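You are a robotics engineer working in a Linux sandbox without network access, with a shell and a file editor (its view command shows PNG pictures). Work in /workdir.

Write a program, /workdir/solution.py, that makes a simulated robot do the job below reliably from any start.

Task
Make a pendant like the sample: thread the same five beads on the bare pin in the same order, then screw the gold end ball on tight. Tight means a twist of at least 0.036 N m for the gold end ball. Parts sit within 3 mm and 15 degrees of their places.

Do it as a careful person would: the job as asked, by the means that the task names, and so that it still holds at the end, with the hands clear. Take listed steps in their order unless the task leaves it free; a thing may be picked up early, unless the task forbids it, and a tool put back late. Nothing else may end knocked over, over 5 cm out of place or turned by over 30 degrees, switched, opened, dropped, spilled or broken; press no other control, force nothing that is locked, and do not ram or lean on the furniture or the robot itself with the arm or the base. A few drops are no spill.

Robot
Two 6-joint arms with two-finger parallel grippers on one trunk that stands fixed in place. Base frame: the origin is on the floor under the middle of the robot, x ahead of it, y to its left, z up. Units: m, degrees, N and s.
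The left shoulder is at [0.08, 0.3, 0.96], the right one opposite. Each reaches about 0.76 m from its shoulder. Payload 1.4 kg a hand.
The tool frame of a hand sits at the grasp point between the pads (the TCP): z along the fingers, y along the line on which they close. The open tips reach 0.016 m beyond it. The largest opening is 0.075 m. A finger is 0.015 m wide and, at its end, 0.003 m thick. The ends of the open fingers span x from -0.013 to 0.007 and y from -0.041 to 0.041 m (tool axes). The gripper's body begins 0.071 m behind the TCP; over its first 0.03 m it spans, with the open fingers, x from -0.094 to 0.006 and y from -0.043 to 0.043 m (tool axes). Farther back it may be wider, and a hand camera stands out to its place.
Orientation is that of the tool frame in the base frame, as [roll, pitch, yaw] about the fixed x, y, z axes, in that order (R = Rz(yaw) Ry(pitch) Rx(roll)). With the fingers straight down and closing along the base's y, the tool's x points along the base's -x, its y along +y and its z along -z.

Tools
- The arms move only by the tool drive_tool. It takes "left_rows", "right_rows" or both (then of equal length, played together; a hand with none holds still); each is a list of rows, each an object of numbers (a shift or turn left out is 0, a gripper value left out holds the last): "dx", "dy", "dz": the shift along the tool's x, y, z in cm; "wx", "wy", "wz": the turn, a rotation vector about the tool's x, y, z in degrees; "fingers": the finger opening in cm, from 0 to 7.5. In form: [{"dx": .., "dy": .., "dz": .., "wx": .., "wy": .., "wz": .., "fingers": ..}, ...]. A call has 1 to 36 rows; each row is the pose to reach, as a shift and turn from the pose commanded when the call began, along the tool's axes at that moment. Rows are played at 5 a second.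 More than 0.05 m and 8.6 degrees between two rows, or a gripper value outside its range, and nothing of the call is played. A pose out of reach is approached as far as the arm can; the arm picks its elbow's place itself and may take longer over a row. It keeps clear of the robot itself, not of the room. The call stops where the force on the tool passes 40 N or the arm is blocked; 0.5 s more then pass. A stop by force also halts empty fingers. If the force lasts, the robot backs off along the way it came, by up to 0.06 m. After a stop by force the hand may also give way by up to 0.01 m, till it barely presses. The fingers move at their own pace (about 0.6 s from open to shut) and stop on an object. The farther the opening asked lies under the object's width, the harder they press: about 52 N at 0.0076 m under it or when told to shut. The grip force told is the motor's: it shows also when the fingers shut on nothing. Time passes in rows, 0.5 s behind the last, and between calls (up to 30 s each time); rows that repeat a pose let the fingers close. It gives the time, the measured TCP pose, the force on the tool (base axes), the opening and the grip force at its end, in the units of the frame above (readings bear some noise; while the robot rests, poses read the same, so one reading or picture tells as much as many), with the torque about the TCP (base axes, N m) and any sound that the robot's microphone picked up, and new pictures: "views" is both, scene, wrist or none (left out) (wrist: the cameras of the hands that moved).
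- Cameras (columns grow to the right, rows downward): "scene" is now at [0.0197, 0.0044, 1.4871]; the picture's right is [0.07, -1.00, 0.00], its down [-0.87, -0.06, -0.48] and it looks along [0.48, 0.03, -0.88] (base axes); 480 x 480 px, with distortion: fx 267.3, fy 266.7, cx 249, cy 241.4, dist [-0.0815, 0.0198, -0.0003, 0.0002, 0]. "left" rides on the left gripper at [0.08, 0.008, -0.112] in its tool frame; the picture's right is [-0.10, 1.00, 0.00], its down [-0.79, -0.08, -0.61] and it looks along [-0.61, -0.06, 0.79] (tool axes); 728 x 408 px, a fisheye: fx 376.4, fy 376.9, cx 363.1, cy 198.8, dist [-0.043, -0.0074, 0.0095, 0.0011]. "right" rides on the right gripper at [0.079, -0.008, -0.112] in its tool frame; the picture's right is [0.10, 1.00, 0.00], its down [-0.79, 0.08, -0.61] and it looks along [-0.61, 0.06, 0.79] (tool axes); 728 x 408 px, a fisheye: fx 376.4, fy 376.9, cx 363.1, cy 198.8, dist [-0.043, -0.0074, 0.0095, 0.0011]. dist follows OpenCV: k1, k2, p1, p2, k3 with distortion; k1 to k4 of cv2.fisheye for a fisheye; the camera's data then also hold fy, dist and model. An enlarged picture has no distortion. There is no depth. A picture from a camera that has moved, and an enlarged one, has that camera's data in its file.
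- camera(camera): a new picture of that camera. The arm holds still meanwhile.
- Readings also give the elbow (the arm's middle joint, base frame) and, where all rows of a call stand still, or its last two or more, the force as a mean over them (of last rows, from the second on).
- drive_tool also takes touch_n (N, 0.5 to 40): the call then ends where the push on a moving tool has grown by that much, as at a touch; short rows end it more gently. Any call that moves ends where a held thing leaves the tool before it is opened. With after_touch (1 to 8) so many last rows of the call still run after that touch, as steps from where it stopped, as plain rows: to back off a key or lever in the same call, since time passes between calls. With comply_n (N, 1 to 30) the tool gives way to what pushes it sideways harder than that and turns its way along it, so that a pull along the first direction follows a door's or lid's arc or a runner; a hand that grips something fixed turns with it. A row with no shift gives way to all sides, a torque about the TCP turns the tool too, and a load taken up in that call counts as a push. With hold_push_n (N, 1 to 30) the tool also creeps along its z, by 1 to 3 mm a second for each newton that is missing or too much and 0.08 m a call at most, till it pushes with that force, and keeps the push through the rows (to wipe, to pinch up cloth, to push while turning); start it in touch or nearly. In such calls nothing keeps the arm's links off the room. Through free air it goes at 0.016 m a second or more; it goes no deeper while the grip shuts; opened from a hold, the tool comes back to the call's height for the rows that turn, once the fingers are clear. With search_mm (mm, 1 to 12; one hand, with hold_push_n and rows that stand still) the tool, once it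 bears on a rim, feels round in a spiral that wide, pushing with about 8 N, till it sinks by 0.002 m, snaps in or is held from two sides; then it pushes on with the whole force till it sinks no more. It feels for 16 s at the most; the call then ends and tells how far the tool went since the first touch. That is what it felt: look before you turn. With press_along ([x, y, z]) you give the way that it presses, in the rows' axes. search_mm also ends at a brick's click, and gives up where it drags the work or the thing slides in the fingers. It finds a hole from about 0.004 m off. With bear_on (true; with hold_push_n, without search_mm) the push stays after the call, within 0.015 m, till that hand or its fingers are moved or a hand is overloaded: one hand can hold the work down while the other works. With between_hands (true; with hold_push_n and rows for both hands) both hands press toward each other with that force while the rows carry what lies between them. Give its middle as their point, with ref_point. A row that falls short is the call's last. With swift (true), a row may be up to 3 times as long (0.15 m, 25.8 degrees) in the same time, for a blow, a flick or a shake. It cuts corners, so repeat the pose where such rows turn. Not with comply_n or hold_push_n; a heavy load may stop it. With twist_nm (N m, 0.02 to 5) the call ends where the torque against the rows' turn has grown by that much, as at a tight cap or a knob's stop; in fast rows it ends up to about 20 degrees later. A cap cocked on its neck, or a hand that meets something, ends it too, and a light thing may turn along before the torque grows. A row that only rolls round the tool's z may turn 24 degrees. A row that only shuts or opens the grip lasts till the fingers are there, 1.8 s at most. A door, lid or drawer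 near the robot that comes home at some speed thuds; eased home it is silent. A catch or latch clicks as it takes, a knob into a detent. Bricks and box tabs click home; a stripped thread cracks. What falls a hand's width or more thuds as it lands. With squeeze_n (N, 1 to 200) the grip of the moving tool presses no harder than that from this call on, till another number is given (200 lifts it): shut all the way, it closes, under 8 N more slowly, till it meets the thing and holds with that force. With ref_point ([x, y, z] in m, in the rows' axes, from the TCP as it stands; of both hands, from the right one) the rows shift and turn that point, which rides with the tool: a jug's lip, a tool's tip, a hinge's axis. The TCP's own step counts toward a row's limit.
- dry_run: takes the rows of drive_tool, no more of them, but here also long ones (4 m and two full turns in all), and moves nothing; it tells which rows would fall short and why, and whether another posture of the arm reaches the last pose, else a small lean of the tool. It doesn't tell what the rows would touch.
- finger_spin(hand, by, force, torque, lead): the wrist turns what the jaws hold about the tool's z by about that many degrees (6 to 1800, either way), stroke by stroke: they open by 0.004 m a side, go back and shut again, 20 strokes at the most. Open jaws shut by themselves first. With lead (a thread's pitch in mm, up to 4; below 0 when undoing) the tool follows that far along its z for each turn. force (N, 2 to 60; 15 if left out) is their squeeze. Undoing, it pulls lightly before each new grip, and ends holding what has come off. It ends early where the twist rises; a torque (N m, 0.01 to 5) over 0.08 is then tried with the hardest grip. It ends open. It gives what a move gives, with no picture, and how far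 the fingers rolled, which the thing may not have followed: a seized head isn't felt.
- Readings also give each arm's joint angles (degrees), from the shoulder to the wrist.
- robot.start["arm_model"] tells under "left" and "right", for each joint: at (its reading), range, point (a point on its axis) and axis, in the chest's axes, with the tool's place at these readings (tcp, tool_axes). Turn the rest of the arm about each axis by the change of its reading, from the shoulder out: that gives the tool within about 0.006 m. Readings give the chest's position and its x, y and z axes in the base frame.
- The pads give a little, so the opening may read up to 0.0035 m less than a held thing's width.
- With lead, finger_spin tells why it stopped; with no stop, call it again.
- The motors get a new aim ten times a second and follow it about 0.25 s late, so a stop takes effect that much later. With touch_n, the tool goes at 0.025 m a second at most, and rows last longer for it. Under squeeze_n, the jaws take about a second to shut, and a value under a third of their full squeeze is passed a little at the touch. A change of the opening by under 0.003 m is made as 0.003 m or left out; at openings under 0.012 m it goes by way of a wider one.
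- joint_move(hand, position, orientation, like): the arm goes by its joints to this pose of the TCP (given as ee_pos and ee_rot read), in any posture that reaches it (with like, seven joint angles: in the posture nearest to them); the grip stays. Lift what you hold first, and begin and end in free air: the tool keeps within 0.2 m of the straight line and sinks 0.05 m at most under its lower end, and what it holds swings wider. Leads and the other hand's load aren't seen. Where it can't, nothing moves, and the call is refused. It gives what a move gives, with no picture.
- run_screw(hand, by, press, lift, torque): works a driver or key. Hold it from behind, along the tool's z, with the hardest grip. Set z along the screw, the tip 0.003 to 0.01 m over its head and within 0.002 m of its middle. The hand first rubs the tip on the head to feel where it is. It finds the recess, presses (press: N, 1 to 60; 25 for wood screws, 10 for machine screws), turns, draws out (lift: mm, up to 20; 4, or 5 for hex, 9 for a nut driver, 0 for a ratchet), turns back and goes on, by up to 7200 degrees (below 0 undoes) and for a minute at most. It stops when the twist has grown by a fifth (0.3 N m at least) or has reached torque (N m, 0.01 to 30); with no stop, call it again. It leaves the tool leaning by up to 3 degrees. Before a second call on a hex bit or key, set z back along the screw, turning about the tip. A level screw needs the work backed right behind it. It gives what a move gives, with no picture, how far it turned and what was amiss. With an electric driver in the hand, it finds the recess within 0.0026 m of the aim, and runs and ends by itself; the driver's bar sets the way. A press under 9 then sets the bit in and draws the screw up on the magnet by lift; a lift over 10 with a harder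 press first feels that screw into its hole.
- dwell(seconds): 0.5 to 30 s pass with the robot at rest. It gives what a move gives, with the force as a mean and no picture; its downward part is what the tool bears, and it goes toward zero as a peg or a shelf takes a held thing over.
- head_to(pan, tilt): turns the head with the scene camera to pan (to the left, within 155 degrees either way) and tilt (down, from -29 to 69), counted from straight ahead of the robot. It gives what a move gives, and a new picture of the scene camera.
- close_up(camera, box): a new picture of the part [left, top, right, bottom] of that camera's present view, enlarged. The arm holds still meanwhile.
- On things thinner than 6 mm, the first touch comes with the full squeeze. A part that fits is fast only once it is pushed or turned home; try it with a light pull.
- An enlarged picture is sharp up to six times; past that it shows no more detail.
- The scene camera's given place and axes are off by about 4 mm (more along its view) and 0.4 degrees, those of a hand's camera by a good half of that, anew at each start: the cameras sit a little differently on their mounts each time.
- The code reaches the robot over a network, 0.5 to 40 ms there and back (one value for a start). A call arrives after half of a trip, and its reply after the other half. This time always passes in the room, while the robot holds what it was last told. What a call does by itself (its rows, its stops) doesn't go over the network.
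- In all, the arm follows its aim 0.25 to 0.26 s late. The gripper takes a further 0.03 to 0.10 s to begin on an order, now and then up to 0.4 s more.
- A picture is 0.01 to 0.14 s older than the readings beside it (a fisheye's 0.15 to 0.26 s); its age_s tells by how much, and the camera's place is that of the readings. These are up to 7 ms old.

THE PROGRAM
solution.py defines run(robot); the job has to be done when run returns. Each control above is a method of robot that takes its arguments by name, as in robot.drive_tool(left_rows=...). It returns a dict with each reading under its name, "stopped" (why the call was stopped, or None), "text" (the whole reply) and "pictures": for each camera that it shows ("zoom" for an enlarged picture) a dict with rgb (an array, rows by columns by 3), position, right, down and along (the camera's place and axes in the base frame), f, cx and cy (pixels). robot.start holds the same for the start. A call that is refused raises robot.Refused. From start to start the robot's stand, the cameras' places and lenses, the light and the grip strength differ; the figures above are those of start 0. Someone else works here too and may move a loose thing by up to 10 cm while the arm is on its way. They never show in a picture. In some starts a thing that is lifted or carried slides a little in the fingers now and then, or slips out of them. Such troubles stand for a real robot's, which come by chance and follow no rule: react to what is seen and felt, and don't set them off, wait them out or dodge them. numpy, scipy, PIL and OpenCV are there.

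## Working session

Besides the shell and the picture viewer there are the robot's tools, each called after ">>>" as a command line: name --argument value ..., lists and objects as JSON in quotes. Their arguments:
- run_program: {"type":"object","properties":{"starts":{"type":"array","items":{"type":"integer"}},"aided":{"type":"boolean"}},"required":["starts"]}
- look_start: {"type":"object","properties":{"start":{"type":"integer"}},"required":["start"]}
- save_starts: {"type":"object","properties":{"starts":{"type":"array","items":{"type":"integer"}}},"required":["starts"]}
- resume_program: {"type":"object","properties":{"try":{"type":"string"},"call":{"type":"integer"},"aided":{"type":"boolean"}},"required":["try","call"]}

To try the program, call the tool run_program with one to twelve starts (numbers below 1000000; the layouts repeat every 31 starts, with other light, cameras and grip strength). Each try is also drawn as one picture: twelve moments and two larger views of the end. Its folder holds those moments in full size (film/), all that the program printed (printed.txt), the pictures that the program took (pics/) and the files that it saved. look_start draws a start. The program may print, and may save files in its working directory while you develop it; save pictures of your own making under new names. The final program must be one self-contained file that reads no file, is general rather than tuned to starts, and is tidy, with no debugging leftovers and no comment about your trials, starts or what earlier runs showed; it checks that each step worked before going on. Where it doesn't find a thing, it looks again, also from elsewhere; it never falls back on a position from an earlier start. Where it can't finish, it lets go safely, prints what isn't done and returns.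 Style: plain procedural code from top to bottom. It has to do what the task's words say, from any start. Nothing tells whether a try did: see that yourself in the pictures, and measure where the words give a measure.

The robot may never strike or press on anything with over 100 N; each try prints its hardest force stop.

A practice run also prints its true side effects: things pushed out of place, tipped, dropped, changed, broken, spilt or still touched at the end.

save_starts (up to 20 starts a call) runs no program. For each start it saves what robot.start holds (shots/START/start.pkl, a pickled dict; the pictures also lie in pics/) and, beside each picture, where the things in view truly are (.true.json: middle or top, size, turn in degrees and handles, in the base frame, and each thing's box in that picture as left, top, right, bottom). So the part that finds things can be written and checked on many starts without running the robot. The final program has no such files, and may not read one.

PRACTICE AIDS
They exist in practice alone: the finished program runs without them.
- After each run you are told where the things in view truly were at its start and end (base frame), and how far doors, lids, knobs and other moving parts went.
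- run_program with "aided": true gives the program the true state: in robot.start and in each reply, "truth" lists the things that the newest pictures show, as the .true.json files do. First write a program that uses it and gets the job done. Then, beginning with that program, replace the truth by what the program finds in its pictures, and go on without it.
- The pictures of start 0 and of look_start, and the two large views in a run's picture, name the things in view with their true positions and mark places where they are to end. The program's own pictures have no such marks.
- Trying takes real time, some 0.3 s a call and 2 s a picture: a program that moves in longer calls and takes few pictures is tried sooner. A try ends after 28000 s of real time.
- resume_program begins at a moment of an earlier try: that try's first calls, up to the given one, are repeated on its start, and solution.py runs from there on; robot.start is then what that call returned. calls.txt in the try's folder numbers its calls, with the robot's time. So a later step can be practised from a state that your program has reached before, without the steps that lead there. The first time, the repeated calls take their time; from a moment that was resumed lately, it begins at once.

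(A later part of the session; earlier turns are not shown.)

```bash
cd /workdir; ls; wc -l src/*.py; cat mk.sh; cat src/a_base.py src/b_arm.py
```

```text
__pycache__
an26.py
an28.py
an29.py
cal1.py
cal2.py
cal3.py
calres.pkl
col.pkl
col1.py
d6.py
e1.py
e2.py
e3.py
e4.py
e5.py
e6.py
ed.py
kin.py
kin2.py
lib0.py
marg.py
mk.sh
mont.py
obs.pkl
off.py
pics
plot.py
runs
shots
sizes.py
solution.py
src
src_old
src_v2
src_v3
src_v4
src_v5
start0
summ.py
t27.py
t_clear.py
t_fin.py
t_grip.py
t_mouth.py
t_reach.py
t_stack.py
t_stack2.py
t_survey.py
t_swing.py
t_tips.py
t_tips2.py
t_tips3.py
tab.py
tips1.py
vis0.py
vis1.py
   94 src/a_base.py
  163 src/b_arm.py
  222 src/c_vis.py
  115 src/d_cal.py
  121 src/e_survey.py
  104 src/f_pick.py
   91 src/g_thread.py
   66 src/h_screw.py
  128 src/i_main.py
   13 src/x0.py
   92 src/x1.py
   24 src/x10.py
   27 src/x11.py
   33 src/x12.py
   34 src/x13.py
   43 src/x14.py
   30 src/x15.py
    9 src/x16.py
   17 src/x17.py
   11 src/x18.py
   33 src/x2.py
   25 src/x3.py
   84 src/x4.py
   27 src/x5.py
   39 src/x6.py
    9 src/x6b.py
   35 src/x7.py
    6 src/x7b.py
   21 src/x8.py
   40 src/x9.py
 1756 total
#!/bin/bash
cd /workdir/src && cat [a-i]_*.py "$@" > ../solution.py && cd .. && python3 -m py_compile solution.py
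from functools import lru_cache, partial
from itertools import permutations

import cv2
import numpy as np
from scipy import ndimage
from scipy.optimize import least_squares
from scipy.spatial.transform import Rotation
import pickle  #D
np.set_printoptions(linewidth=200, suppress=True, precision=2)  #D
DBG = []  #D
LOG = open('dbg.txt', 'w')  #D
def log(*a): print(f"{NOW.get('time', 0):6.1f}", *a, file=LOG, flush=True)  #D
def keep(name, im): DBG.append(name); cv2.imwrite(f'd{len(DBG):03d}_{name}.jpg', im)  #D

MM = 0.001
UP = np.array([0.0, 0.0, 1.0])
OTHER = {'left': 'right', 'right': 'left'}
SIDE = {'left': 1, 'right': -1}

# The arm: its six working joints, and a dying shake of them (degrees) that outdoes their friction.
JOINTS = [0, 1, 3, 4, 5, 6]
SHAKE = np.array([(1.2, 1.2, -1.1, -1.1, 0.9, 0.9, -0.7, -0.7, 0, 0),
                  (1, -1, 1, -1, 1, -1, 0.8, -0.6, 0, 0),
                  (0, 1, 1, -1, -1, 0.8, 0.8, -0.6, 0, 0)])[[0, 1, 2, 2, 0, 2]].T * [0.37, 0.9, 0.5, 0.4, 0.3, 0.25]

# The hand, in tool axes: where a bead is held, and the pads' front corners.
GRASP = np.array([0.0, 0.0, 0.010])
FINGER_REACH = 7.5 * MM
EMPTY = 8 * MM
PAD_CORNER = np.array([0.005, 0.0, 0.016])
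FINGER_HULL = [(0.008, 0.003, 0.017), (0.007, 0.025, -0.04), (-0.05, 0.025, -0.04)]
FINGER_OUTLINES = {
    -1: [(-2.75, -7.6), (0, 0), (1.0, -0.15), (1.8, 0.1), (2.8, -0.7), (5.05, -7.6)],
    1: [(-5.4, -7.6), (-2.85, -0.5), (-1.6, 0.35), (-0.8, 0), (0, 0), (1.1, -7.6)]}

# Leaning one way the hand's camera looks at the fingertips from the side; leaning the other way,
# with the wrist rolled round, it looks straight down on them.
SIDE_TILT = 35
SIDE_JOINTS = np.array([30.0, 40, 80, 55, 90, 0])
STROKE = 40
OVERHEAD_LEAN = 25
OVERHEAD_ROLL = -115

# The parts: radius, half axis along the bore and half height (mm), and their tone.
SHAPES = {'green': (8.0, 6.6, 5.5), 'pink': (8.0, 6.6, 5.5), 'blue': (8.0, 6.6, 5.5),
          'red': (7.0, 5.4, 4.5), 'white': (8.47, 8.3, 6.5), 'gold': (7.0, 7.0, 6.5),
          'silver': (7.25, 5.5, 4.5), 'black': (7.0, 5.4, 4.5)}
TONES = {'green': (4.84, -0.31, -0.26), 'pink': (5.08, 0.59, 0.2), 'blue': (4.9, -0.04, 0.47),
         'black': (4.57, 0.15, -0.01), 'red': (4.78, 0.75, 0), 'white': (5.32, 0.11, -0.02),
         'silver': (5.27, 0.11, -0.05), 'gold': (5.12, 0.23, -0.31)}
FLUTES, FLUTE_DEPTH = 12, 0.035
MOUTH_RADII = (2.1, 2.88)
PIN_RADIUS = 1.5
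PIN_FLAT = 0.62
PIN_LENGTH = 61 * MM
HOLDER_TO_TIP = 63 * MM
BALL_SEAT = 2 * MM
CRUISE = 32 * MM
BEAD_COUNT = 5
HEAD_VIEWS = [(0, 56), (-25, 56), (25, 56), (0, 42)]
FELT = (185, 90)
STAND_TOP = 13 * MM
STAND_HEIGHT = 10.5 * MM
HOLDER_HEIGHT = 27 * MM
HOLDER = [(17.65, 13.67, 0), (17.65, 13.67, 15), (24.5, 19.5, 15)]

NOW = {}     # the latest readings
ARMS = {}    # what is known about each arm
PLACES = {}  # where the things are
HELD = {}    # the part in the fingers: its name, and its middle and lower mouth in the tool's axes
BOARD = {'tones': {}}  # the board's middle and axes, and the tones of its beads
LAST = {}  #D


class Trouble(Exception):
    """A step can't be finished."""


def unit(v):
    return np.asarray(v, float) / np.linalg.norm(v)


def rotation(degrees):
    return cv2.Rodrigues(np.radians(np.asarray(degrees, float)))[0]


def turn_of(R):
    return Rotation.from_matrix(R).as_rotvec(degrees=True)


def attitude(yaw, tilt=SIDE_TILT):
    """Fingers down, leaning by tilt toward the heading yaw."""
    return rotation([0, 0, yaw]) @ rotation([0, -tilt, 0]) @ np.diag([-1.0, 1.0, -1.0])


# ---------------------------------------------------------------- the arms

def chain(hand, q, point=(0, 0, 0)):
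    """Place of a point of the tool, the tool's axes and their Jacobian at the joint angles q."""
    model = ARMS[hand]['model']
    R, shift = np.array(NOW['chest axes'], float).T, ARMS[hand]['chest']
    axes, pivots = [], []
    for i, angle in zip(JOINTS, q):
        axis, pivot = unit(R @ model['axis'][i]), R @ model['point'][i] + shift
        turn = rotation(axis * (angle - model['at'][i]))
        R, shift = turn @ R, turn @ (shift - pivot) + pivot
        axes.append(axis)
        pivots.append(pivot)
    tool = R @ np.transpose(model['tool_axes'])
    place = R @ model['tcp'] + shift + tool @ point
    return place, tool, np.c_[np.radians(np.cross(axes, place - np.array(pivots))), axes].T


def joints_for(hand, place, tool, q, point=(0, 0, 0)):
    for _ in range(12):
        p, R, jacobian = chain(hand, q, point)
        step = np.linalg.solve(jacobian, np.r_[place - p, turn_of(tool @ R.T)])
        q = q + step / max(1, np.abs(step).max() / 15)
        if np.abs(step).max() < 0.002:
            return q
    raise Trouble(f'the {hand} hand does not reach that far')


def read_pose(hand):
    return (np.array(NOW[hand + '_ee_pos']),
            Rotation.from_euler('xyz', NOW[hand + '_ee_rot'], degrees=True).as_matrix())


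def true_pose(hand, point=GRASP):
    """Where a point of the tool is once the joints' zero errors are allowed for."""
    return chain(hand, ARMS[hand]['q'] + ARMS[hand]['zero'], point)[:2]


def note(reply):
    NOW.update(reply)
    for hand, arm in ARMS.items():
        arm['q'] = joints_for(hand, *read_pose(hand), np.array(NOW[hand + '_joint angles'])[JOINTS])
    return reply


def play(robot, hand, path, opening=None, **options):
    """Command a path of joint angles. Gives the reason why it was cut short, if it was."""
    arm = ARMS[hand]
    for k in range(0, len(path), 36):
        p0, R0, _ = chain(hand, arm['aim'])
        rows = []
        for q in path[k:k + 36]:
            p, R, _ = chain(hand, q)
            row = np.r_[R0.T @ (p - p0) * 100, turn_of(R0.T @ R)].tolist()
            rows.append(dict(zip(('dx', 'dy', 'dz', 'wx', 'wy', 'wz'), row)))
        if opening is not None:
            rows[0]['fingers'] = float(opening * 100)
        stopped = note(robot.drive_tool(**{hand + '_rows': rows}, **options))['stopped']
        arm['aim'] = arm['q'] if stopped else q
        if stopped:
            log('   stopped', hand, stopped)  #D
            return stopped
    return None


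def move(robot, hand, path, opening=None):
    stopped = play(robot, hand, path, opening)
    if stopped:
        raise Trouble(f'the {hand} arm was stopped: {stopped}')


def aimed_pose(hand, point=GRASP):
    return chain(hand, ARMS[hand]['aim'] + ARMS[hand]['zero'], point)[:2]


def path_through(hand, poses, point=GRASP):
    arm = ARMS[hand]
    q, path = arm['aim'] + arm['zero'], []
    for place, tool in poses:
        q = joints_for(hand, place, tool, q, point)
        path.append(q - arm['zero'])
    return path


def line(start, end, pace):
    """Poses along a straight line with an even turn."""
    turn = turn_of(end[1] @ start[1].T)
    count = 1 + int(max(np.linalg.norm(end[0] - start[0]) / pace, np.linalg.norm(turn) / 6))
    return [(start[0] + share * (end[0] - start[0]), rotation(share * turn) @ start[1])
            for share in np.arange(1, count + 1) / count]


def travel(robot, hand, stops, opening=None, pace=0.025, point=GRASP):
    """Carry a point of the tool along straight lines through some poses (place, axes)."""
    poses = [aimed_pose(hand, point)]
    for stop in stops:
        poses += line(poses[-1], stop, pace)
    move(robot, hand, path_through(hand, poses[1:] + poses[-1:], point), opening)


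def settle(robot, hand, q):
    """Aim at joint angles near by and shake the joints about them, so that they rest in the middle of their play."""
    move(robot, hand, q + SHAKE)


def set_fingers(robot, hand, opening, **options):
    play(robot, hand, [ARMS[hand]['aim']] * 3, opening, **options)
    log('   fingers', hand, opening, NOW[hand + '_opening'], NOW[hand + '_finger_force'], NOW['stopped'] or '', [l for l in NOW['text'].split('\n') if 'sound' in l or 'hear' in l])  #D
    return NOW[hand + '_opening']


def heading(hand, place):
    """The yaw in which the arm stretches toward a place."""
    reach = place - ARMS[hand]['chest'] - ARMS[hand]['model']['point'][0]
    return np.degrees(np.arctan2(reach[1], reach[0]))


def overhead(hand, place, point=GRASP):
    """The joint angles to ask for that put a point of the tool at a place, with the camera right above it."""
    def misfit(q):
        p, R, _ = chain(hand, np.r_[q, OVERHEAD_ROLL] + ARMS[hand]['zero'], point)
        return np.r_[(p - place) * 5, R[2, 1], R[2, 0] - np.sin(np.radians(OVERHEAD_LEAN))]
    low, high = np.array(ARMS[hand]['model']['range'])[JOINTS[:5]].T
    return np.r_[least_squares(misfit, [40, 40, 80, 55, 115], bounds=(low + 12, high - 2)).x, OVERHEAD_ROLL]


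def swing(robot, hand, q, opening=None):
    """Go to other joint angles through free air."""
    start = ARMS[hand]['aim']
    count = 1 + int(np.linalg.norm((q - start) * [1.4, 1.4, 1.2, 1, 1, 1]) / 5)
    move(robot, hand, [start + (q - start) * min(1, k / count) for k in range(1, count + 2)], opening)


def glide(robot, hand, places, opening=None, pace=0.02):
    """Carry the grasp point through some places, with the camera above it all the way."""
    points = [aimed_pose(hand)[0]]
    for place in places:
        points += list(np.linspace(points[-1], place, 2 + int(np.linalg.norm(place - points[-1]) / pace))[1:])
    move(robot, hand, [overhead(hand, point) for point in points[1:] + points[-1:]], opening)


def above(place):
    """The point over a place at which the fingers clear everything on the board."""
    return np.r_[place[:2], max(place[2], PLACES['pin'][2] + CRUISE)]


def rise(robot, hand):
    place, tool = aimed_pose(hand)
    if abs(ARMS[hand]['aim'][5] - OVERHEAD_ROLL) < 10:
        glide(robot, hand, [above(place)], pace=6 * MM)
    else:
        travel(robot, hand, [(above(place), tool)], pace=6 * MM)


def park(robot, hand):
    """Take the hand out to its side, where it hides nothing from the head."""
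    if not ARMS[hand]['parked']:
        if 'pin' in PLACES:
            rise(robot, hand)
        swing(robot, hand, overhead(hand, ARMS[hand]['chest'] + [0.33, 0.36 * SIDE[hand], 0.01]))
        ARMS[hand]['parked'] = True
```

```bash
cd /workdir; cat src/c_vis.py src/d_cal.py
```

```text
# ---------------------------------------------------------------- pictures

def project(pic, points):
    d = np.asarray(points, float) - pic['position']
    depth = np.maximum(d @ pic['along'], 1e-6)
    a, b = d @ pic['right'] / depth, d @ pic['down'] / depth
    r, k, scale = np.hypot(a, b) + 1e-9, pic.get('dist'), 1
    if pic.get('model') == 'fisheye':
        t = np.arctan(r)
        scale = t * (1 + k[0] * t ** 2 + k[1] * t ** 4 + k[2] * t ** 6 + k[3] * t ** 8) / r
    elif k is not None:
        scale = 1 + k[0] * r ** 2 + k[1] * r ** 4
    return np.stack([pic['cx'] + pic['f'] * a * scale, pic['cy'] + pic.get('fy', pic['f']) * b * scale], -1)


def placed(hand, pic):
    """A hand's picture, with its camera where the arm's corrected model has it."""
    eye, tool = true_pose(hand, ARMS[hand]['eye'])
    return {**pic, 'position': eye, **{key: tool @ axis for key, axis in ARMS[hand]['view'].items()}}


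def enlarge(robot, name, camera, point, radius):
    rows, columns = camera['rgb'].shape[:2]
    half = radius / np.linalg.norm(point - camera['position']) * camera['f']
    half = int(np.clip(half, max(rows, columns) / 12, rows / 2))
    u, v = np.clip(project(camera, point), half, [columns - half, rows - half]).astype(int).tolist()
    reply = note(robot.close_up(camera=name, box=[u - half, v - half, u + half, v + half]))
    NOW['seen truth'] = reply.get('truth', [])  #D
    return reply['pictures']['zoom']


def look(robot, hand, point, radius=0.02):
    """An enlarged picture of what lies round a point, from a hand's camera."""
    return placed(hand, enlarge(robot, hand, placed(hand, ARMS[hand]['camera']), point, radius))


def view_axes(pic, point, up=UP):
    ray = unit(point - pic['position'])
    across = unit(np.cross(ray, up))
    return across, np.cross(ray, across), ray


def facing(pic, point, half, step, up=UP):
    """The picture redrawn as seen straight toward a point, at step metres a pixel there."""
    across, down, _ = view_axes(pic, point, up)
    n = int(round(half / step))
    grid = np.arange(-n, n + 1) * step
    uv = project(pic, point + grid[None, :, None] * across + grid[:, None, None] * down).astype(np.float32)
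    rgb = pic['rgb'].astype(np.float32)
    shrink = step * pic['f'] / np.linalg.norm(point - pic['position'])
    if shrink > 1.3:
        rgb = cv2.GaussianBlur(rgb, (0, 0), 0.4 * shrink)
    return np.clip(cv2.remap(rgb, uv[..., 0], uv[..., 1], cv2.INTER_CUBIC, borderMode=cv2.BORDER_REPLICATE), 0, 255)


def at_height(pic, point, height):
    """The points of the same rays that lie at a height."""
    ray = point - pic['position']
    return pic['position'] + ray * (height - pic['position'][2]) / ray[..., 2:]


def edge_maps(image, sigma, bins=24):
    """How clear an edge runs through each pixel, for each of so many directions."""
    g = cv2.GaussianBlur(np.log(image + 30), (0, 0), sigma)
    grey = g.mean(2, keepdims=True)
    g = np.concatenate([grey, 1.5 * (g - grey)], 2)
    gx, gy = cv2.Sobel(g, cv2.CV_32F, 1, 0) * sigma / 8, cv2.Sobel(g, cv2.CV_32F, 0, 1) * sigma / 8
    xx, yy, xy = (gx * gx).sum(2), (gy * gy).sum(2), (gx * gy).sum(2)
    size = np.sqrt(xx + yy) + 1e-6
    strength = size / (0.006 + np.sqrt(cv2.GaussianBlur(xx + yy, (0, 0), 3 * sigma)) + 0.5 * size)
    cos2, sin2 = (xx - yy) / size ** 2, 2 * xy / size ** 2
    return [(strength * np.maximum(cos2 * np.cos(a) + sin2 * np.sin(a), 0) ** 3).astype(np.float32)
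            for a in np.arange(bins) * 2 * np.pi / bins]


def tones(image):
    """Brightness, redness and blueness, all logarithmic."""
    g = np.log(image + 8.0)
    return np.stack([g.mean(-1), g[..., 0] - g[..., 1], g[..., 2] - g[..., 1]], -1)


def unlikeness(seen, tone):
    return np.linalg.norm((seen - tone) / [0.25, 0.09, 0.09], axis=-1)


def likeness(image, tone, step):
    """How well the best small patch near each pixel has a tone; a glint spoils only some of them."""
    size = 2 * int(2.5 * MM / step) + 1
    alike = 1 / (1 + (unlikeness(tones(cv2.medianBlur(image.astype(np.uint8), size)), tone) / 2.2) ** 4)
    return cv2.dilate(alike, cv2.getStructuringElement(cv2.MORPH_ELLIPSE, (size, size)))


def match(pic, point, outlines, search, step, scales=(1,), up=UP, tone=None, tag=None):
    """Find one of some outlines (rows of x, y, normal angle, weight) near a point.

    Gives its place, as far away as its size tells, and a score from 0 to 1.
    """
    trials = [(outline, scale) for outline in outlines for scale in scales]
    reach = max(np.abs(outline[:, :2]).max() * scale for outline, scale in trials)
    image = facing(pic, point, search + reach + 4 * step, step, up)
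    distance = np.linalg.norm(point - pic['position'])
    maps = edge_maps(image, max(1.0, 0.9 * distance / pic['f'] / step))
    n, m = len(image) // 2, int(round(search / step))
    score = np.zeros((len(trials), 2 * m + 1, 2 * m + 1), np.float32)
    for k, (outline, scale) in enumerate(trials):
        bins = np.round(outline[:, 2] / np.pi * len(maps)).astype(int) % len(maps)
        for (x, y), b, weight in zip(outline[:, :2] * scale / step + n, bins, outline[:, 3] / outline[:, 3].sum()):
            score[k] += weight * cv2.getRectSubPix(maps[b], score.shape[1:], (float(x), float(y)))
    if tone is not None:
        score *= likeness(image, tone, step)[n - m:n + m + 1, n - m:n + m + 1]
    k, i, j = np.unravel_index(score.argmax(), score.shape)
    outline, scale = trials[k]
    across, down, _ = view_axes(pic, point, up)
    seen = point + (j - m) * step * across + (i - m) * step * down
    if tag:  #D
        o = image.astype(np.uint8)[:, :, ::-1].copy()  #D
        for x in outline[:, :2] * scale / step + n + [j - m, i - m]: cv2.circle(o, tuple(np.round(x).astype(int)), 1 if n > 120 else 0, (0, 255, 255), -1)  #D
        o = cv2.resize(o, (300, 300), interpolation=cv2.INTER_AREA); cv2.putText(o, f'{len(DBG) + 1} {tag} {score.max():.2f}', (2, 14), 0, 0.5, (0, 255, 0)); keep(tag, o)  #D
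    return pic['position'] + unit(seen - pic['position']) * distance / scale, float(score.max())


def spread(share, count):
    """Scales about 1."""
    return 1 + np.linspace(-share, share, count)


def polyline(corners, spacing=0.2):
    """Outline rows along some corners (mm)."""
    rows = []
    for a, b in zip(np.array(corners[:-1], float), np.array(corners[1:], float)):
        count = max(2, int(np.linalg.norm(b - a) / spacing))
        normal = np.arctan2(a[0] - b[0], b[1] - a[1])
        rows += [[*(a + (b - a) * (i + 0.5) / count) * MM, normal, 1] for i in range(count)]
    return np.array(rows)


def rings(*radii):
    """Outline rows of circles (mm) about one middle."""
    angle = (np.arange(48) + 0.5) * 2 * np.pi / 48
    return np.vstack([np.c_[r * MM * np.cos(angle), r * MM * np.sin(angle), angle, np.ones(48)] for r in radii])


def flattened(pic, point, others):
    """Where other points appear (mm) in the view straight toward a point."""
    across, down, ray = view_axes(pic, point)
    d = np.asarray(others) - pic['position']
    return np.stack([d @ across, d @ down], -1) / (d @ ray)[..., None] * ((point - pic['position']) @ ray) / MM


def half_height(name):
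    return SHAPES[name][2] * MM


def bead_outlines(name, pic, point):
    """The silhouettes that an upright bead can show; a fluted one has several."""
    radius, half_axis, half_height = SHAPES[name]
    t = np.linspace(-1, 1, 41) * np.arcsin(half_height / half_axis)
    r, z = radius * np.cos(t), half_axis * np.sin(t)
    angle = (np.arange(96) + 0.5) * 2 * np.pi / 96
    nx, ny = np.cos(angle), np.sin(angle)
    s = unit(point - pic['position']) @ UP
    c, flat = np.sqrt(1 - s * s), np.hypot(nx, ny * s)
    i = np.argmax(flat[:, None] * r + (ny * c)[:, None] * z, 1)
    rim = np.c_[r[i] * nx / flat, r[i] * ny * s * s / flat + z[i] * c] * MM
    if name != 'silver' or c > 0.4:
        return [np.c_[rim, angle, np.ones(96)]]
    waves = [FLUTES * angle + phase for phase in np.arange(8) * np.pi / 4]
    return [np.c_[rim * (1 + FLUTE_DEPTH * np.cos(wave))[:, None], angle + FLUTES * FLUTE_DEPTH * np.sin(wave), np.ones(96)]
            for wave in waves]


def refine_bead(pic, name, point, search):
    """A bead's middle near a point, as far away as its size tells, and the score."""
    seen, _ = match(pic, point, bead_outlines(name, pic, point), search, 0.13 * MM, spread(0.03, 5))
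    return match(pic, seen, bead_outlines(name, pic, seen), 0.4 * MM, 0.05 * MM, spread(0.015, 7), tag=name)


def spot_bead(name, pic, point, search):
    """Roughly where a bead is, told from others by its tone, and the score."""
    seen, score = match(pic, point, bead_outlines(name, pic, point)[::2], search, 0.4 * MM, spread(0.04, 3), tone=TONES[name])
    return at_height(pic, seen, point[2]), score


def find_bead(pic, name, point, search):
    """A bead's middle, at the height of the point near which it is sought, and the score."""
    seen, score = refine_bead(pic, name, spot_bead(name, pic, point, search)[0], 2 * MM)
    alike = likeness(facing(pic, seen, 5 * MM, 0.5 * MM), TONES[name], 0.5 * MM)[10, 10]
    return at_height(pic, seen, point[2]), score * min(1, 2 * alike)


def find_tip(pic, tip, search):
    """The tip of the pin from above: a small flat within the rim of its cone."""
    seen, _ = match(pic, tip, [rings(PIN_FLAT, PIN_FLAT, PIN_RADIUS)], search, 0.07 * MM)
    seen, score = match(pic, seen, [rings(PIN_FLAT, PIN_FLAT, PIN_RADIUS)], 0.3 * MM, 0.04 * MM, tag='tip')
    return at_height(pic, seen, tip[2]), score


def outside(outline, *covers):
    """The rows of an outline that the hull of some others doesn't hide."""
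    hull = cv2.convexHull((np.vstack(covers)[:, :2] / MM).astype(np.float32))
    return outline[[cv2.pointPolygonTest(hull, (x, y), True) < -0.3 for x, y in outline[:, :2] / MM]]


def plate_outline(pic, top, plate, spacing):
    """The edges of a level rectangle (half length, half width, drop; mm) of a holder."""
    corners = np.array([(1, 1, -1), (1, -1, -1), (-1, -1, -1), (-1, 1, -1), (1, 1, -1)]) * plate * MM
    return polyline(flattened(pic, top, top + corners @ BOARD['axes'].T), spacing)


def spot_holder(pic, top, search, step=0.6 * MM):
    """Roughly where the middle of a holder's top is, and the score."""
    upper, lower, foot = [plate_outline(pic, top, plate, 1.5) for plate in HOLDER]
    seen, score = match(pic, top, [np.r_[upper, outside(foot, upper, lower)]], search, step, spread(0.02, 3))
    return at_height(pic, seen, top[2]), score


def crossing(sightings):
    """The point nearest to several rays, each given by the camera's place and a point on it."""
    across = [np.eye(3) - np.outer(unit(b - a), unit(b - a)) for a, b in sightings]
    return np.linalg.solve(sum(across), sum(m @ b for m, (_, b) in zip(across, sightings)))


# ---------------------------------------------------------------- calibration

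def wake(robot):
    NOW.update(robot.start)
    for hand in OTHER:
        camera, (origin, tool) = robot.start['pictures'][hand], read_pose(hand)
        ARMS[hand] = {'model': robot.start['arm_model'][hand], 'chest': np.array(NOW['chest position']),
                      'zero': np.zeros(6), 'sightings': [], 'parked': False,
                      'camera': camera, 'eye': tool.T @ (camera['position'] - origin),
                      'view': {key: tool.T @ camera[key] for key in ('right', 'down', 'along')}}
    note(robot.start)
    for arm in ARMS.values():
        arm['aim'] = arm['q']


def calibrate_mount(robot, hand):
    """Find out from the hand's own fingertips where its camera truly sits."""
    corner, tool = true_pose(hand, PAD_CORNER)
    pic = look(robot, hand, corner, 0.028)
    gap = NOW[hand + '_opening'] + 0.5 * MM
    found = []
    for way, corners in FINGER_OUTLINES.items():
        outline = polyline(np.array(corners) * [SIDE[hand], 1])
        outline[:, 3] = 1 / (1 - outline[:, 1] / (2 * MM))
        point = corner + tool[:, 1] * way * SIDE[hand] * gap / 2
        point, _ = match(pic, point, [outline], 11 * MM, 0.15 * MM, up=-tool[:, 2])
        point, _ = match(pic, point, [outline], 0.5 * MM, 0.04 * MM, up=-tool[:, 2], tag='tip')
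        found.append(point)
    span = found[1] - found[0]
    scale = gap / np.linalg.norm(span)
    seen = pic['position'] + (np.mean(found, 0) - pic['position']) * scale
    log('mount', hand, tool.T @ (corner - seen) / MM, scale, tool.T @ span / MM)  #D
    if abs(scale - 1) > 0.14 or abs(unit(span) @ tool[:, 1]) < 0.998:
        return False
    ARMS[hand]['eye'] = ARMS[hand]['eye'] + tool.T @ (corner - seen)
    return True


def record(hand, place, pic, point, ranged=False):
    """A sighting of a known place: the joint angles, and the ray to it in the tool's axes."""
    return place, ARMS[hand]['q'], true_pose(hand)[1].T @ (point - pic['position']), ranged


def fit_zeros(hand, sightings, expected=0, leeway=5):
    """Find the joints' zero errors that make the rays meet their places. Gives each ray's miss."""
    def misfit(zero):
        rows = []
        for place, q, ray, ranged in sightings:
            eye, tool, _ = chain(hand, q + zero, ARMS[hand]['eye'])
            miss = tool.T @ (place - eye) - ray
            rows.append(miss if ranged else np.cross(miss, unit(ray)))
        return np.r_[np.ravel(rows) / MM, (zero - expected) / leeway]
    fit = least_squares(misfit, ARMS[hand]['zero'], loss='cauchy', f_scale=2)
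    ARMS[hand]['zero'] = fit.x
    misses = np.linalg.norm(fit.fun[:-6].reshape(-1, 3), axis=1) * MM
    log('zeros', hand, fit.x, (misses / MM).round(1))  #D
    return misses


def sight_beads(robot, hand):
    """Correct the arm's model by the loose parts that its camera shows."""
    arm = ARMS[hand]
    raw = note(robot.camera(camera=hand))['pictures'][hand]
    for search in (12 * MM if len(arm['sightings']) > 2 else 45 * MM, 8 * MM):
        pic, fresh = placed(hand, raw), []
        for name in [name for name in SHAPES if name in PLACES]:
            if (np.abs(project(pic, PLACES[name]) / pic['rgb'].shape[1::-1] - 0.5) < 0.47).all():
                point, score = find_bead(pic, name, PLACES[name], search)
                log('    sight', name, round(score, 2), ((point - PLACES[name]) / MM)[:2])  #D
                if score > 0.27:
                    fresh.append(record(hand, PLACES[name], pic, point))
        misses = fit_zeros(hand, fresh + arm['sightings'])
    arm['sightings'] += [sighting for sighting, miss in zip(fresh, misses) if miss < 3 * MM]


def track_holder(hand, pic, top, search, scales=(1,)):
    """The middle of the holder's top, from those of its edges that the fingers leave in sight."""
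    origin, tool = true_pose(hand, np.zeros(3))
    half = NOW[hand + '_opening'] / 2
    fingers = origin + np.array([(x, side * (half + y), z) for side in (-1, 1) for x, y, z in FINGER_HULL]) @ tool.T
    for reach, step, sizes in ((search, 0.3 * MM, (1,)), (0.8 * MM, 0.1 * MM, scales)):
        upper, lower, foot = [plate_outline(pic, top, plate, 0.5) for plate in HOLDER]
        outline = np.r_[upper, outside(foot, upper, lower)] if reach == search else upper
        outline = outside(outline, flattened(pic, top, fingers) * MM)
        if len(outline) < 30:
            return top, 0
        top, score = match(pic, top, [outline], reach, step, sizes, tag='holder')
    return top, score


def over_pin(hand, height):
    """The place of the grasp point, that high over the tip, that puts the camera right above the pin."""
    tool = chain(hand, overhead(hand, PLACES['pin']) + ARMS[hand]['zero'])[1]
    return PLACES['pin'] - 0.02 * unit(tool[:, 2] * [1, 1, 0]) + height * UP


def register(robot, hand):
    """Fit the arm's model to the board: to the bearings of the beads, and to the size of the holder."""
    arm, top = ARMS[hand], PLACES['pin'] - HOLDER_TO_TIP * UP
    for shift in ((0, 0, 0), (0, 0.03, 0), (0, -0.03, 0.02), (-0.04, 0, 0.02)):
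        swing(robot, hand, overhead(hand, over_pin(hand, 0.05) + shift), 0.075)
        sight_beads(robot, hand)
        if len(arm['sightings']) < 4:
            continue
        glide(robot, hand, [over_pin(hand, CRUISE)], 0.03)
        pic = look(robot, hand, top, 0.036)
        seen, score = track_holder(hand, pic, top, 10 * MM, spread(0.04, 33))
        log('holder', (seen - top) / MM, round(score, 2))  #D
        if score > 0.4:
            fit_zeros(hand, arm['sightings'] + [record(hand, top, pic, seen, ranged=True)])
            return
    arm.update(sightings=[], zero=np.zeros(6))
    raise Trouble(f'the {hand} hand did not find the board')
```

```bash
cd /workdir; cat src/e_survey.py src/f_pick.py
```

```text
# ---------------------------------------------------------------- the survey

def find_board(pic):
    """The purple board is the bluest wide patch before the robot; its size tells how high it lies."""
    step = 1 * MM
    x, y = np.mgrid[0.15:0.85:step, -0.6:0.6:step]
    guess = NOW['chest position'][2] - 0.15
    uv = project(pic, np.dstack([x, y, np.full_like(x, guess)])).astype(np.float32)
    blueness = tones(pic['rgb'])[..., 2].astype(np.float32)
    blueness = cv2.remap(blueness, uv[..., 0], uv[..., 1], cv2.INTER_LINEAR, borderValue=-1)
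    smooth = cv2.blur(blueness, (81, 81))
    i, j = np.unravel_index(smooth.argmax(), smooth.shape)
    patch = ndimage.binary_fill_holes(cv2.blur(blueness, (3, 3)) > smooth[i, j] - 0.13)
    labels = ndimage.label(cv2.morphologyEx(patch.astype(np.uint8), cv2.MORPH_OPEN, np.ones((31, 31))))[0]
    corners = cv2.boxPoints(cv2.minAreaRect(np.argwhere(labels == labels[i, j]).astype(np.float32)))
    corners = np.c_[corners * step + [x[0, 0], y[0, 0]], np.full(4, guess)]
    short, long = sorted(np.diff(corners[:3], axis=0), key=np.linalg.norm)
    scales = np.array(FELT) * 2 * MM / [np.linalg.norm(long), np.linalg.norm(short)]
    log('board', scales)  #D
    if abs(scales[0] / scales[1] - 1) > 0.08 or abs(scales[0] - 1) > 0.3:
        return False
    BOARD['middle'] = pic['position'] + (corners.mean(0) - pic['position']) * scales[0]
    BOARD['axes'] = rotation([0, 0, np.degrees(np.arctan2(long[1], long[0])) % 180])
    return True


def scan(tiles, spot, height, taken):
    """Spot a thing cell by cell over the board: the best place, with its picture, clear of some taken lines."""
    finds = []
    for along in np.linspace(-5, 5, 6) / 6 * FELT[0] * MM:
        for across in np.linspace(-2, 2, 3) / 3 * FELT[1] * MM:
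            pic = tiles[int(along > 0)]
            place, score = spot(pic, BOARD['middle'] + BOARD['axes'] @ [along, across, height], 32 * MM)
            clear = [np.linalg.norm(flattened(pic, place, np.linspace(foot, top, 12)), axis=1).min() > radius
                     for foot, top, radius in taken]
            if all(clear) and (np.abs((place - BOARD['middle']) @ BOARD['axes'][:, :2]) / MM < FELT).all():
                finds.append((score, place, pic))
    return max(finds, key=lambda find: find[0])[1:]


def map_things(tiles, loose):
    """Find the two holders and the loose parts. At first, the holder with a gold ball over it bears the sample."""
    taken, holders = [], []
    for _ in range(2):
        top, pic = scan(tiles, spot_holder, HOLDER_HEIGHT, taken)
        top, score = spot_holder(pic, top, 3 * MM, 0.2 * MM)
        log('holder', top / MM, round(score, 2))  #D
        if score < 0.3:
            return False
        tip = top + HOLDER_TO_TIP * UP
        taken += [(top - HOLDER_HEIGHT * UP, top, 28), (top, tip, 12)]
        holders.append((find_bead(pic, 'gold', tip, 5 * MM)[1], tip))
    log('balls', np.array([h[0] for h in holders]))  #D
    (_, pin), (_, sample) = sorted(holders, key=lambda holder: holder[0])
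    if (sample - pin) @ BOARD.setdefault('toward sample', sample - pin) < 0:
        pin, sample = sample, pin
    PLACES.clear()
    PLACES.update(pin=pin, sample=sample)
    for name in loose:
        place, pic = scan(tiles, partial(spot_bead, name), STAND_TOP + half_height(name), taken)
        place, score = find_bead(pic, name, place, 2 * MM)
        log('survey', name, place / MM, round(score, 2))  #D
        if score > 0.3:
            PLACES[name] = place
            taken.append((place, place, 10))
            if name != 'gold':
                BOARD['tones'].setdefault(name, band_tone(pic, name, place))
    return True


def band_tone(pic, name, place):
    """The tone of that part of a bead which stays in sight with another on top of it."""
    step = 0.2 * MM
    image = facing(pic, place, 9 * MM, step)
    rim = bead_outlines(name, pic, place)[0][:, :2]
    cover = rim + (flattened(pic, place, place + 2 * half_height(name) * UP) + [0, 1]) * MM
    band = np.zeros(image.shape[:2], np.uint8)
    for corners, value in ((0.85 * rim, 1), (cover, 0)):
        cv2.fillConvexPoly(band, np.round(corners / step + len(image) // 2).astype(np.int32), value)
    return np.median(tones(image)[band > 0], 0)


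def read_stack(robot, tip):
    """The beads of a finished pendant from the bottom up, told by the tones of the loose ones."""
    pic = enlarge(robot, 'scene', BOARD['view'], tip, 0.1)
    score = find_bead(pic, 'gold', tip, 3 * MM)[1]

    @lru_cache(None)
    def difference(name, level):
        return band_tone(pic, name, tip + (level - PIN_LENGTH + half_height(name)) * UP) - BOARD['tones'][name]

    def misfit(order):
        levels = np.cumsum([0] + [2 * half_height(name) for name in order]).round(4)
        differences = np.array([difference(name, level) for name, level in zip(order, levels)])
        return unlikeness(differences, [np.clip(np.median(differences[:, 0]), -0.2, 0), 0, 0]).clip(0, 3).mean()

    ranked = sorted(permutations(BOARD['tones'], BEAD_COUNT), key=misfit)
    log('stack', round(score, 2), [(''.join(n[0] + n[2] for n in o), round(misfit(o), 2)) for o in ranked[:3]])  #D
    if ranked and score > 0.15 and misfit(ranked[0]) < min(1.3, misfit(ranked[1]) - 0.05):
        return list(ranked[0])
    return None


def survey(robot, loose=(), wanted=(), first=0):
    """Look over the board with the head's camera, from other angles too while a wanted part is not seen."""
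    for hand in OTHER:
        park(robot, hand)
    mapped = False
    for pan, tilt in HEAD_VIEWS[first:] + HEAD_VIEWS[:first]:
        wide = BOARD['view'] = note(robot.head_to(pan=pan, tilt=tilt))['pictures']['scene']
        if not (find_board(wide) and find_board(enlarge(robot, 'scene', wide, BOARD['middle'], 0.25))):
            continue
        half = BOARD['axes'][:, 0] * FELT[0] * MM / 2
        tiles = [enlarge(robot, 'scene', wide, BOARD['middle'] + side * half + 0.02 * UP, 0.135) for side in (-1, 1)]
        mapped = map_things(tiles, loose) or mapped
        if mapped and set(wanted) <= set(PLACES):
            break
    if not mapped:
        raise Trouble('the board with its two holders was not found')


# ---------------------------------------------------------------- picking

def patience(k):
    """The share of a miss to correct at the k-th try: each rest scatters, so the misses are averaged."""
    return max(0.35, 1 / (1 + 0.6 * k))


def clearance(hand, place):
    """How far the open hand, gripping at a place, stays from the holders and what stands in them."""
    origin, tool, _ = chain(hand, overhead(hand, place) + ARMS[hand]['zero'])
    plates = np.array([(i * a, j * b, -c) for a, b, c in HOLDER for i in (-1, 0, 1) for j in (-1, 0, 1)])
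    gaps = []
    for tip in (PLACES['pin'], PLACES['sample']):
        top = tip - HOLDER_TO_TIP * UP
        for points, radius in ((np.linspace(top, tip, 8), 9), (top + plates @ BOARD['axes'].T * MM, 0)):
            x, y, z = ((points - origin) @ tool / MM).T
            faces = [z - 16, x - 6, -94 - x, (z - 20 - x) / np.sqrt(2), np.abs(y) - np.minimum(43, 24 - 0.4 * z)]
            gaps.append(np.max(faces, 0).min() - radius)
    return min(gaps) * MM


def approach(robot, hand, name):
    """Look down on a loose part from close by. Gives its middle."""
    if name not in PLACES:
        raise Trouble(f'the {name} part is nowhere on the board')
    place = PLACES[name]
    glide(robot, hand, [above(aimed_pose(hand)[0]), above(place)], 0.03)
    if clearance(hand, place + 0.035 * UP) > 0:
        glide(robot, hand, [place + 0.035 * UP])
    pic = look(robot, hand, place, 0.034)
    seen, score = find_bead(pic, name, place - 0.4 * STAND_HEIGHT * UP, 20 * MM)
    log('first', name, round(score, 2), 'vs map', (seen - place)[:2] / MM, truth_of(name))  #D
    if score < 0.3:
        raise Trouble(f'the {name} part is not where it was')
    if clearance(hand, seen) < 0:
        raise Trouble(f'the {name} part lies too close to a holder')
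    return refine_bead(pic, name, seen, 1 * MM)[0]


def pick(robot, hand, name):
    """Take a part from its stand or from the felt, as near its middle as may be, so that it stays upright."""
    part, heights = approach(robot, hand, name), []
    aim = part + 0.01 * UP
    glide(robot, hand, [aim], pace=8 * MM)
    for k in range(-1, 25):
        settle(robot, hand, overhead(hand, aim))
        pic = look(robot, hand, part)
        seen, score = refine_bead(pic, name, part, 6 * MM)
        if score < 0.3:
            raise Trouble(f'the {name} part is not where it was')
        heights.append(seen[2])
        part = at_height(pic, seen, np.mean(heights))
        on_felt = part[2] < PLACES[name][2] - 0.65 * STAND_HEIGHT
        place, tool = true_pose(hand)
        miss = part + on_felt * (FINGER_REACH - half_height(name)) * UP - place
        log('pick', name, 'miss', miss / MM, round(miss @ tool[:, 1] / MM, 2), 'score', round(score, 2), 'size', round((seen - PLACES[name])[2] / MM, 1))  #D
        slack = ((0.4 if name == 'gold' else 0.6) + 0.03 * k) * MM
        centred = abs(miss @ tool[:, 1]) < slack and np.linalg.norm(miss[:2]) < 3 * slack
        if centred and abs(miss[2]) < (1.5 * MM if on_felt else 2 * MM) + slack:
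            break
        aim = aim + miss * patience(max(k, 0))
    else:
        raise Trouble(f'the fingers did not settle round the {name} part')
    if set_fingers(robot, hand, 0, squeeze_n=10) < EMPTY:
        set_fingers(robot, hand, 0.03)
        raise Trouble(f'the fingers missed the {name} part')
    place, tool = true_pose(hand)
    rest = part if on_felt else part - [0.022, 0, STAND_HEIGHT]
    HELD.update(name=name, hand=hand, rest=rest - PLACES['pin'], middle=GRASP + tool.T @ (part - place))
    log('  gripped', HELD['middle'] / MM, truth_of(name))  #D
    del PLACES[name]
    glide(robot, hand, [aimed_pose(hand)[0] + 0.02 * UP], pace=4 * MM)


def put_down(robot, hand):
    """Set the held part on the felt, by the place that it came from."""
    rest = PLACES['pin'] + HELD['rest'] + (FINGER_REACH - half_height(HELD['name'])) * UP
    glide(robot, hand, [above(aimed_pose(hand)[0]), above(rest), rest + 0.015 * UP])
    glide(robot, hand, [rest], pace=3 * MM)
    settle(robot, hand, ARMS[hand]['aim'])
    set_fingers(robot, hand, 0.026)
    HELD.clear()


def watch_part(hand, pic):
    """Note where the held part sits in the fingers. If it has shifted, its upper mouth tells its tilt."""
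    name = HELD['name']
    if NOW[hand + '_opening'] < EMPTY:
        raise Trouble(f'the {name} part is not in the fingers')
    place, tool = true_pose(hand, HELD['middle'])
    seen, score = refine_bead(pic, name, place, 5 * MM)
    middle = seen if abs(seen[2] - place[2]) > 4 * MM else at_height(pic, seen, place[2])
    LAST['score'], LAST['size'] = round(score, 2), (seen - place)[2] / MM  #D
    HELD['middle'] = HELD['middle'] + tool.T @ (middle - place)
    if np.linalg.norm(HELD['middle'] - HELD.get('checked at', 0)) > 0.8 * MM:
        top, clear = middle + half_height(name) * UP, 1
        if name != 'gold':
            seen, clear = match(pic, top, [rings(*MOUTH_RADII)], 2.5 * MM, 0.06 * MM, tag='mouth')
            top = at_height(pic, seen, top[2])
            log('     mouth', round(clear, 2), 'tilt', np.degrees((top - middle)[:2] / half_height(name)))  #D
        HELD.update({'axis': tool.T @ (top - middle), 'checked at': HELD['middle'], 'askew': clear < 0.33})
    HELD['mouth'] = HELD['middle'] - HELD['axis']
```

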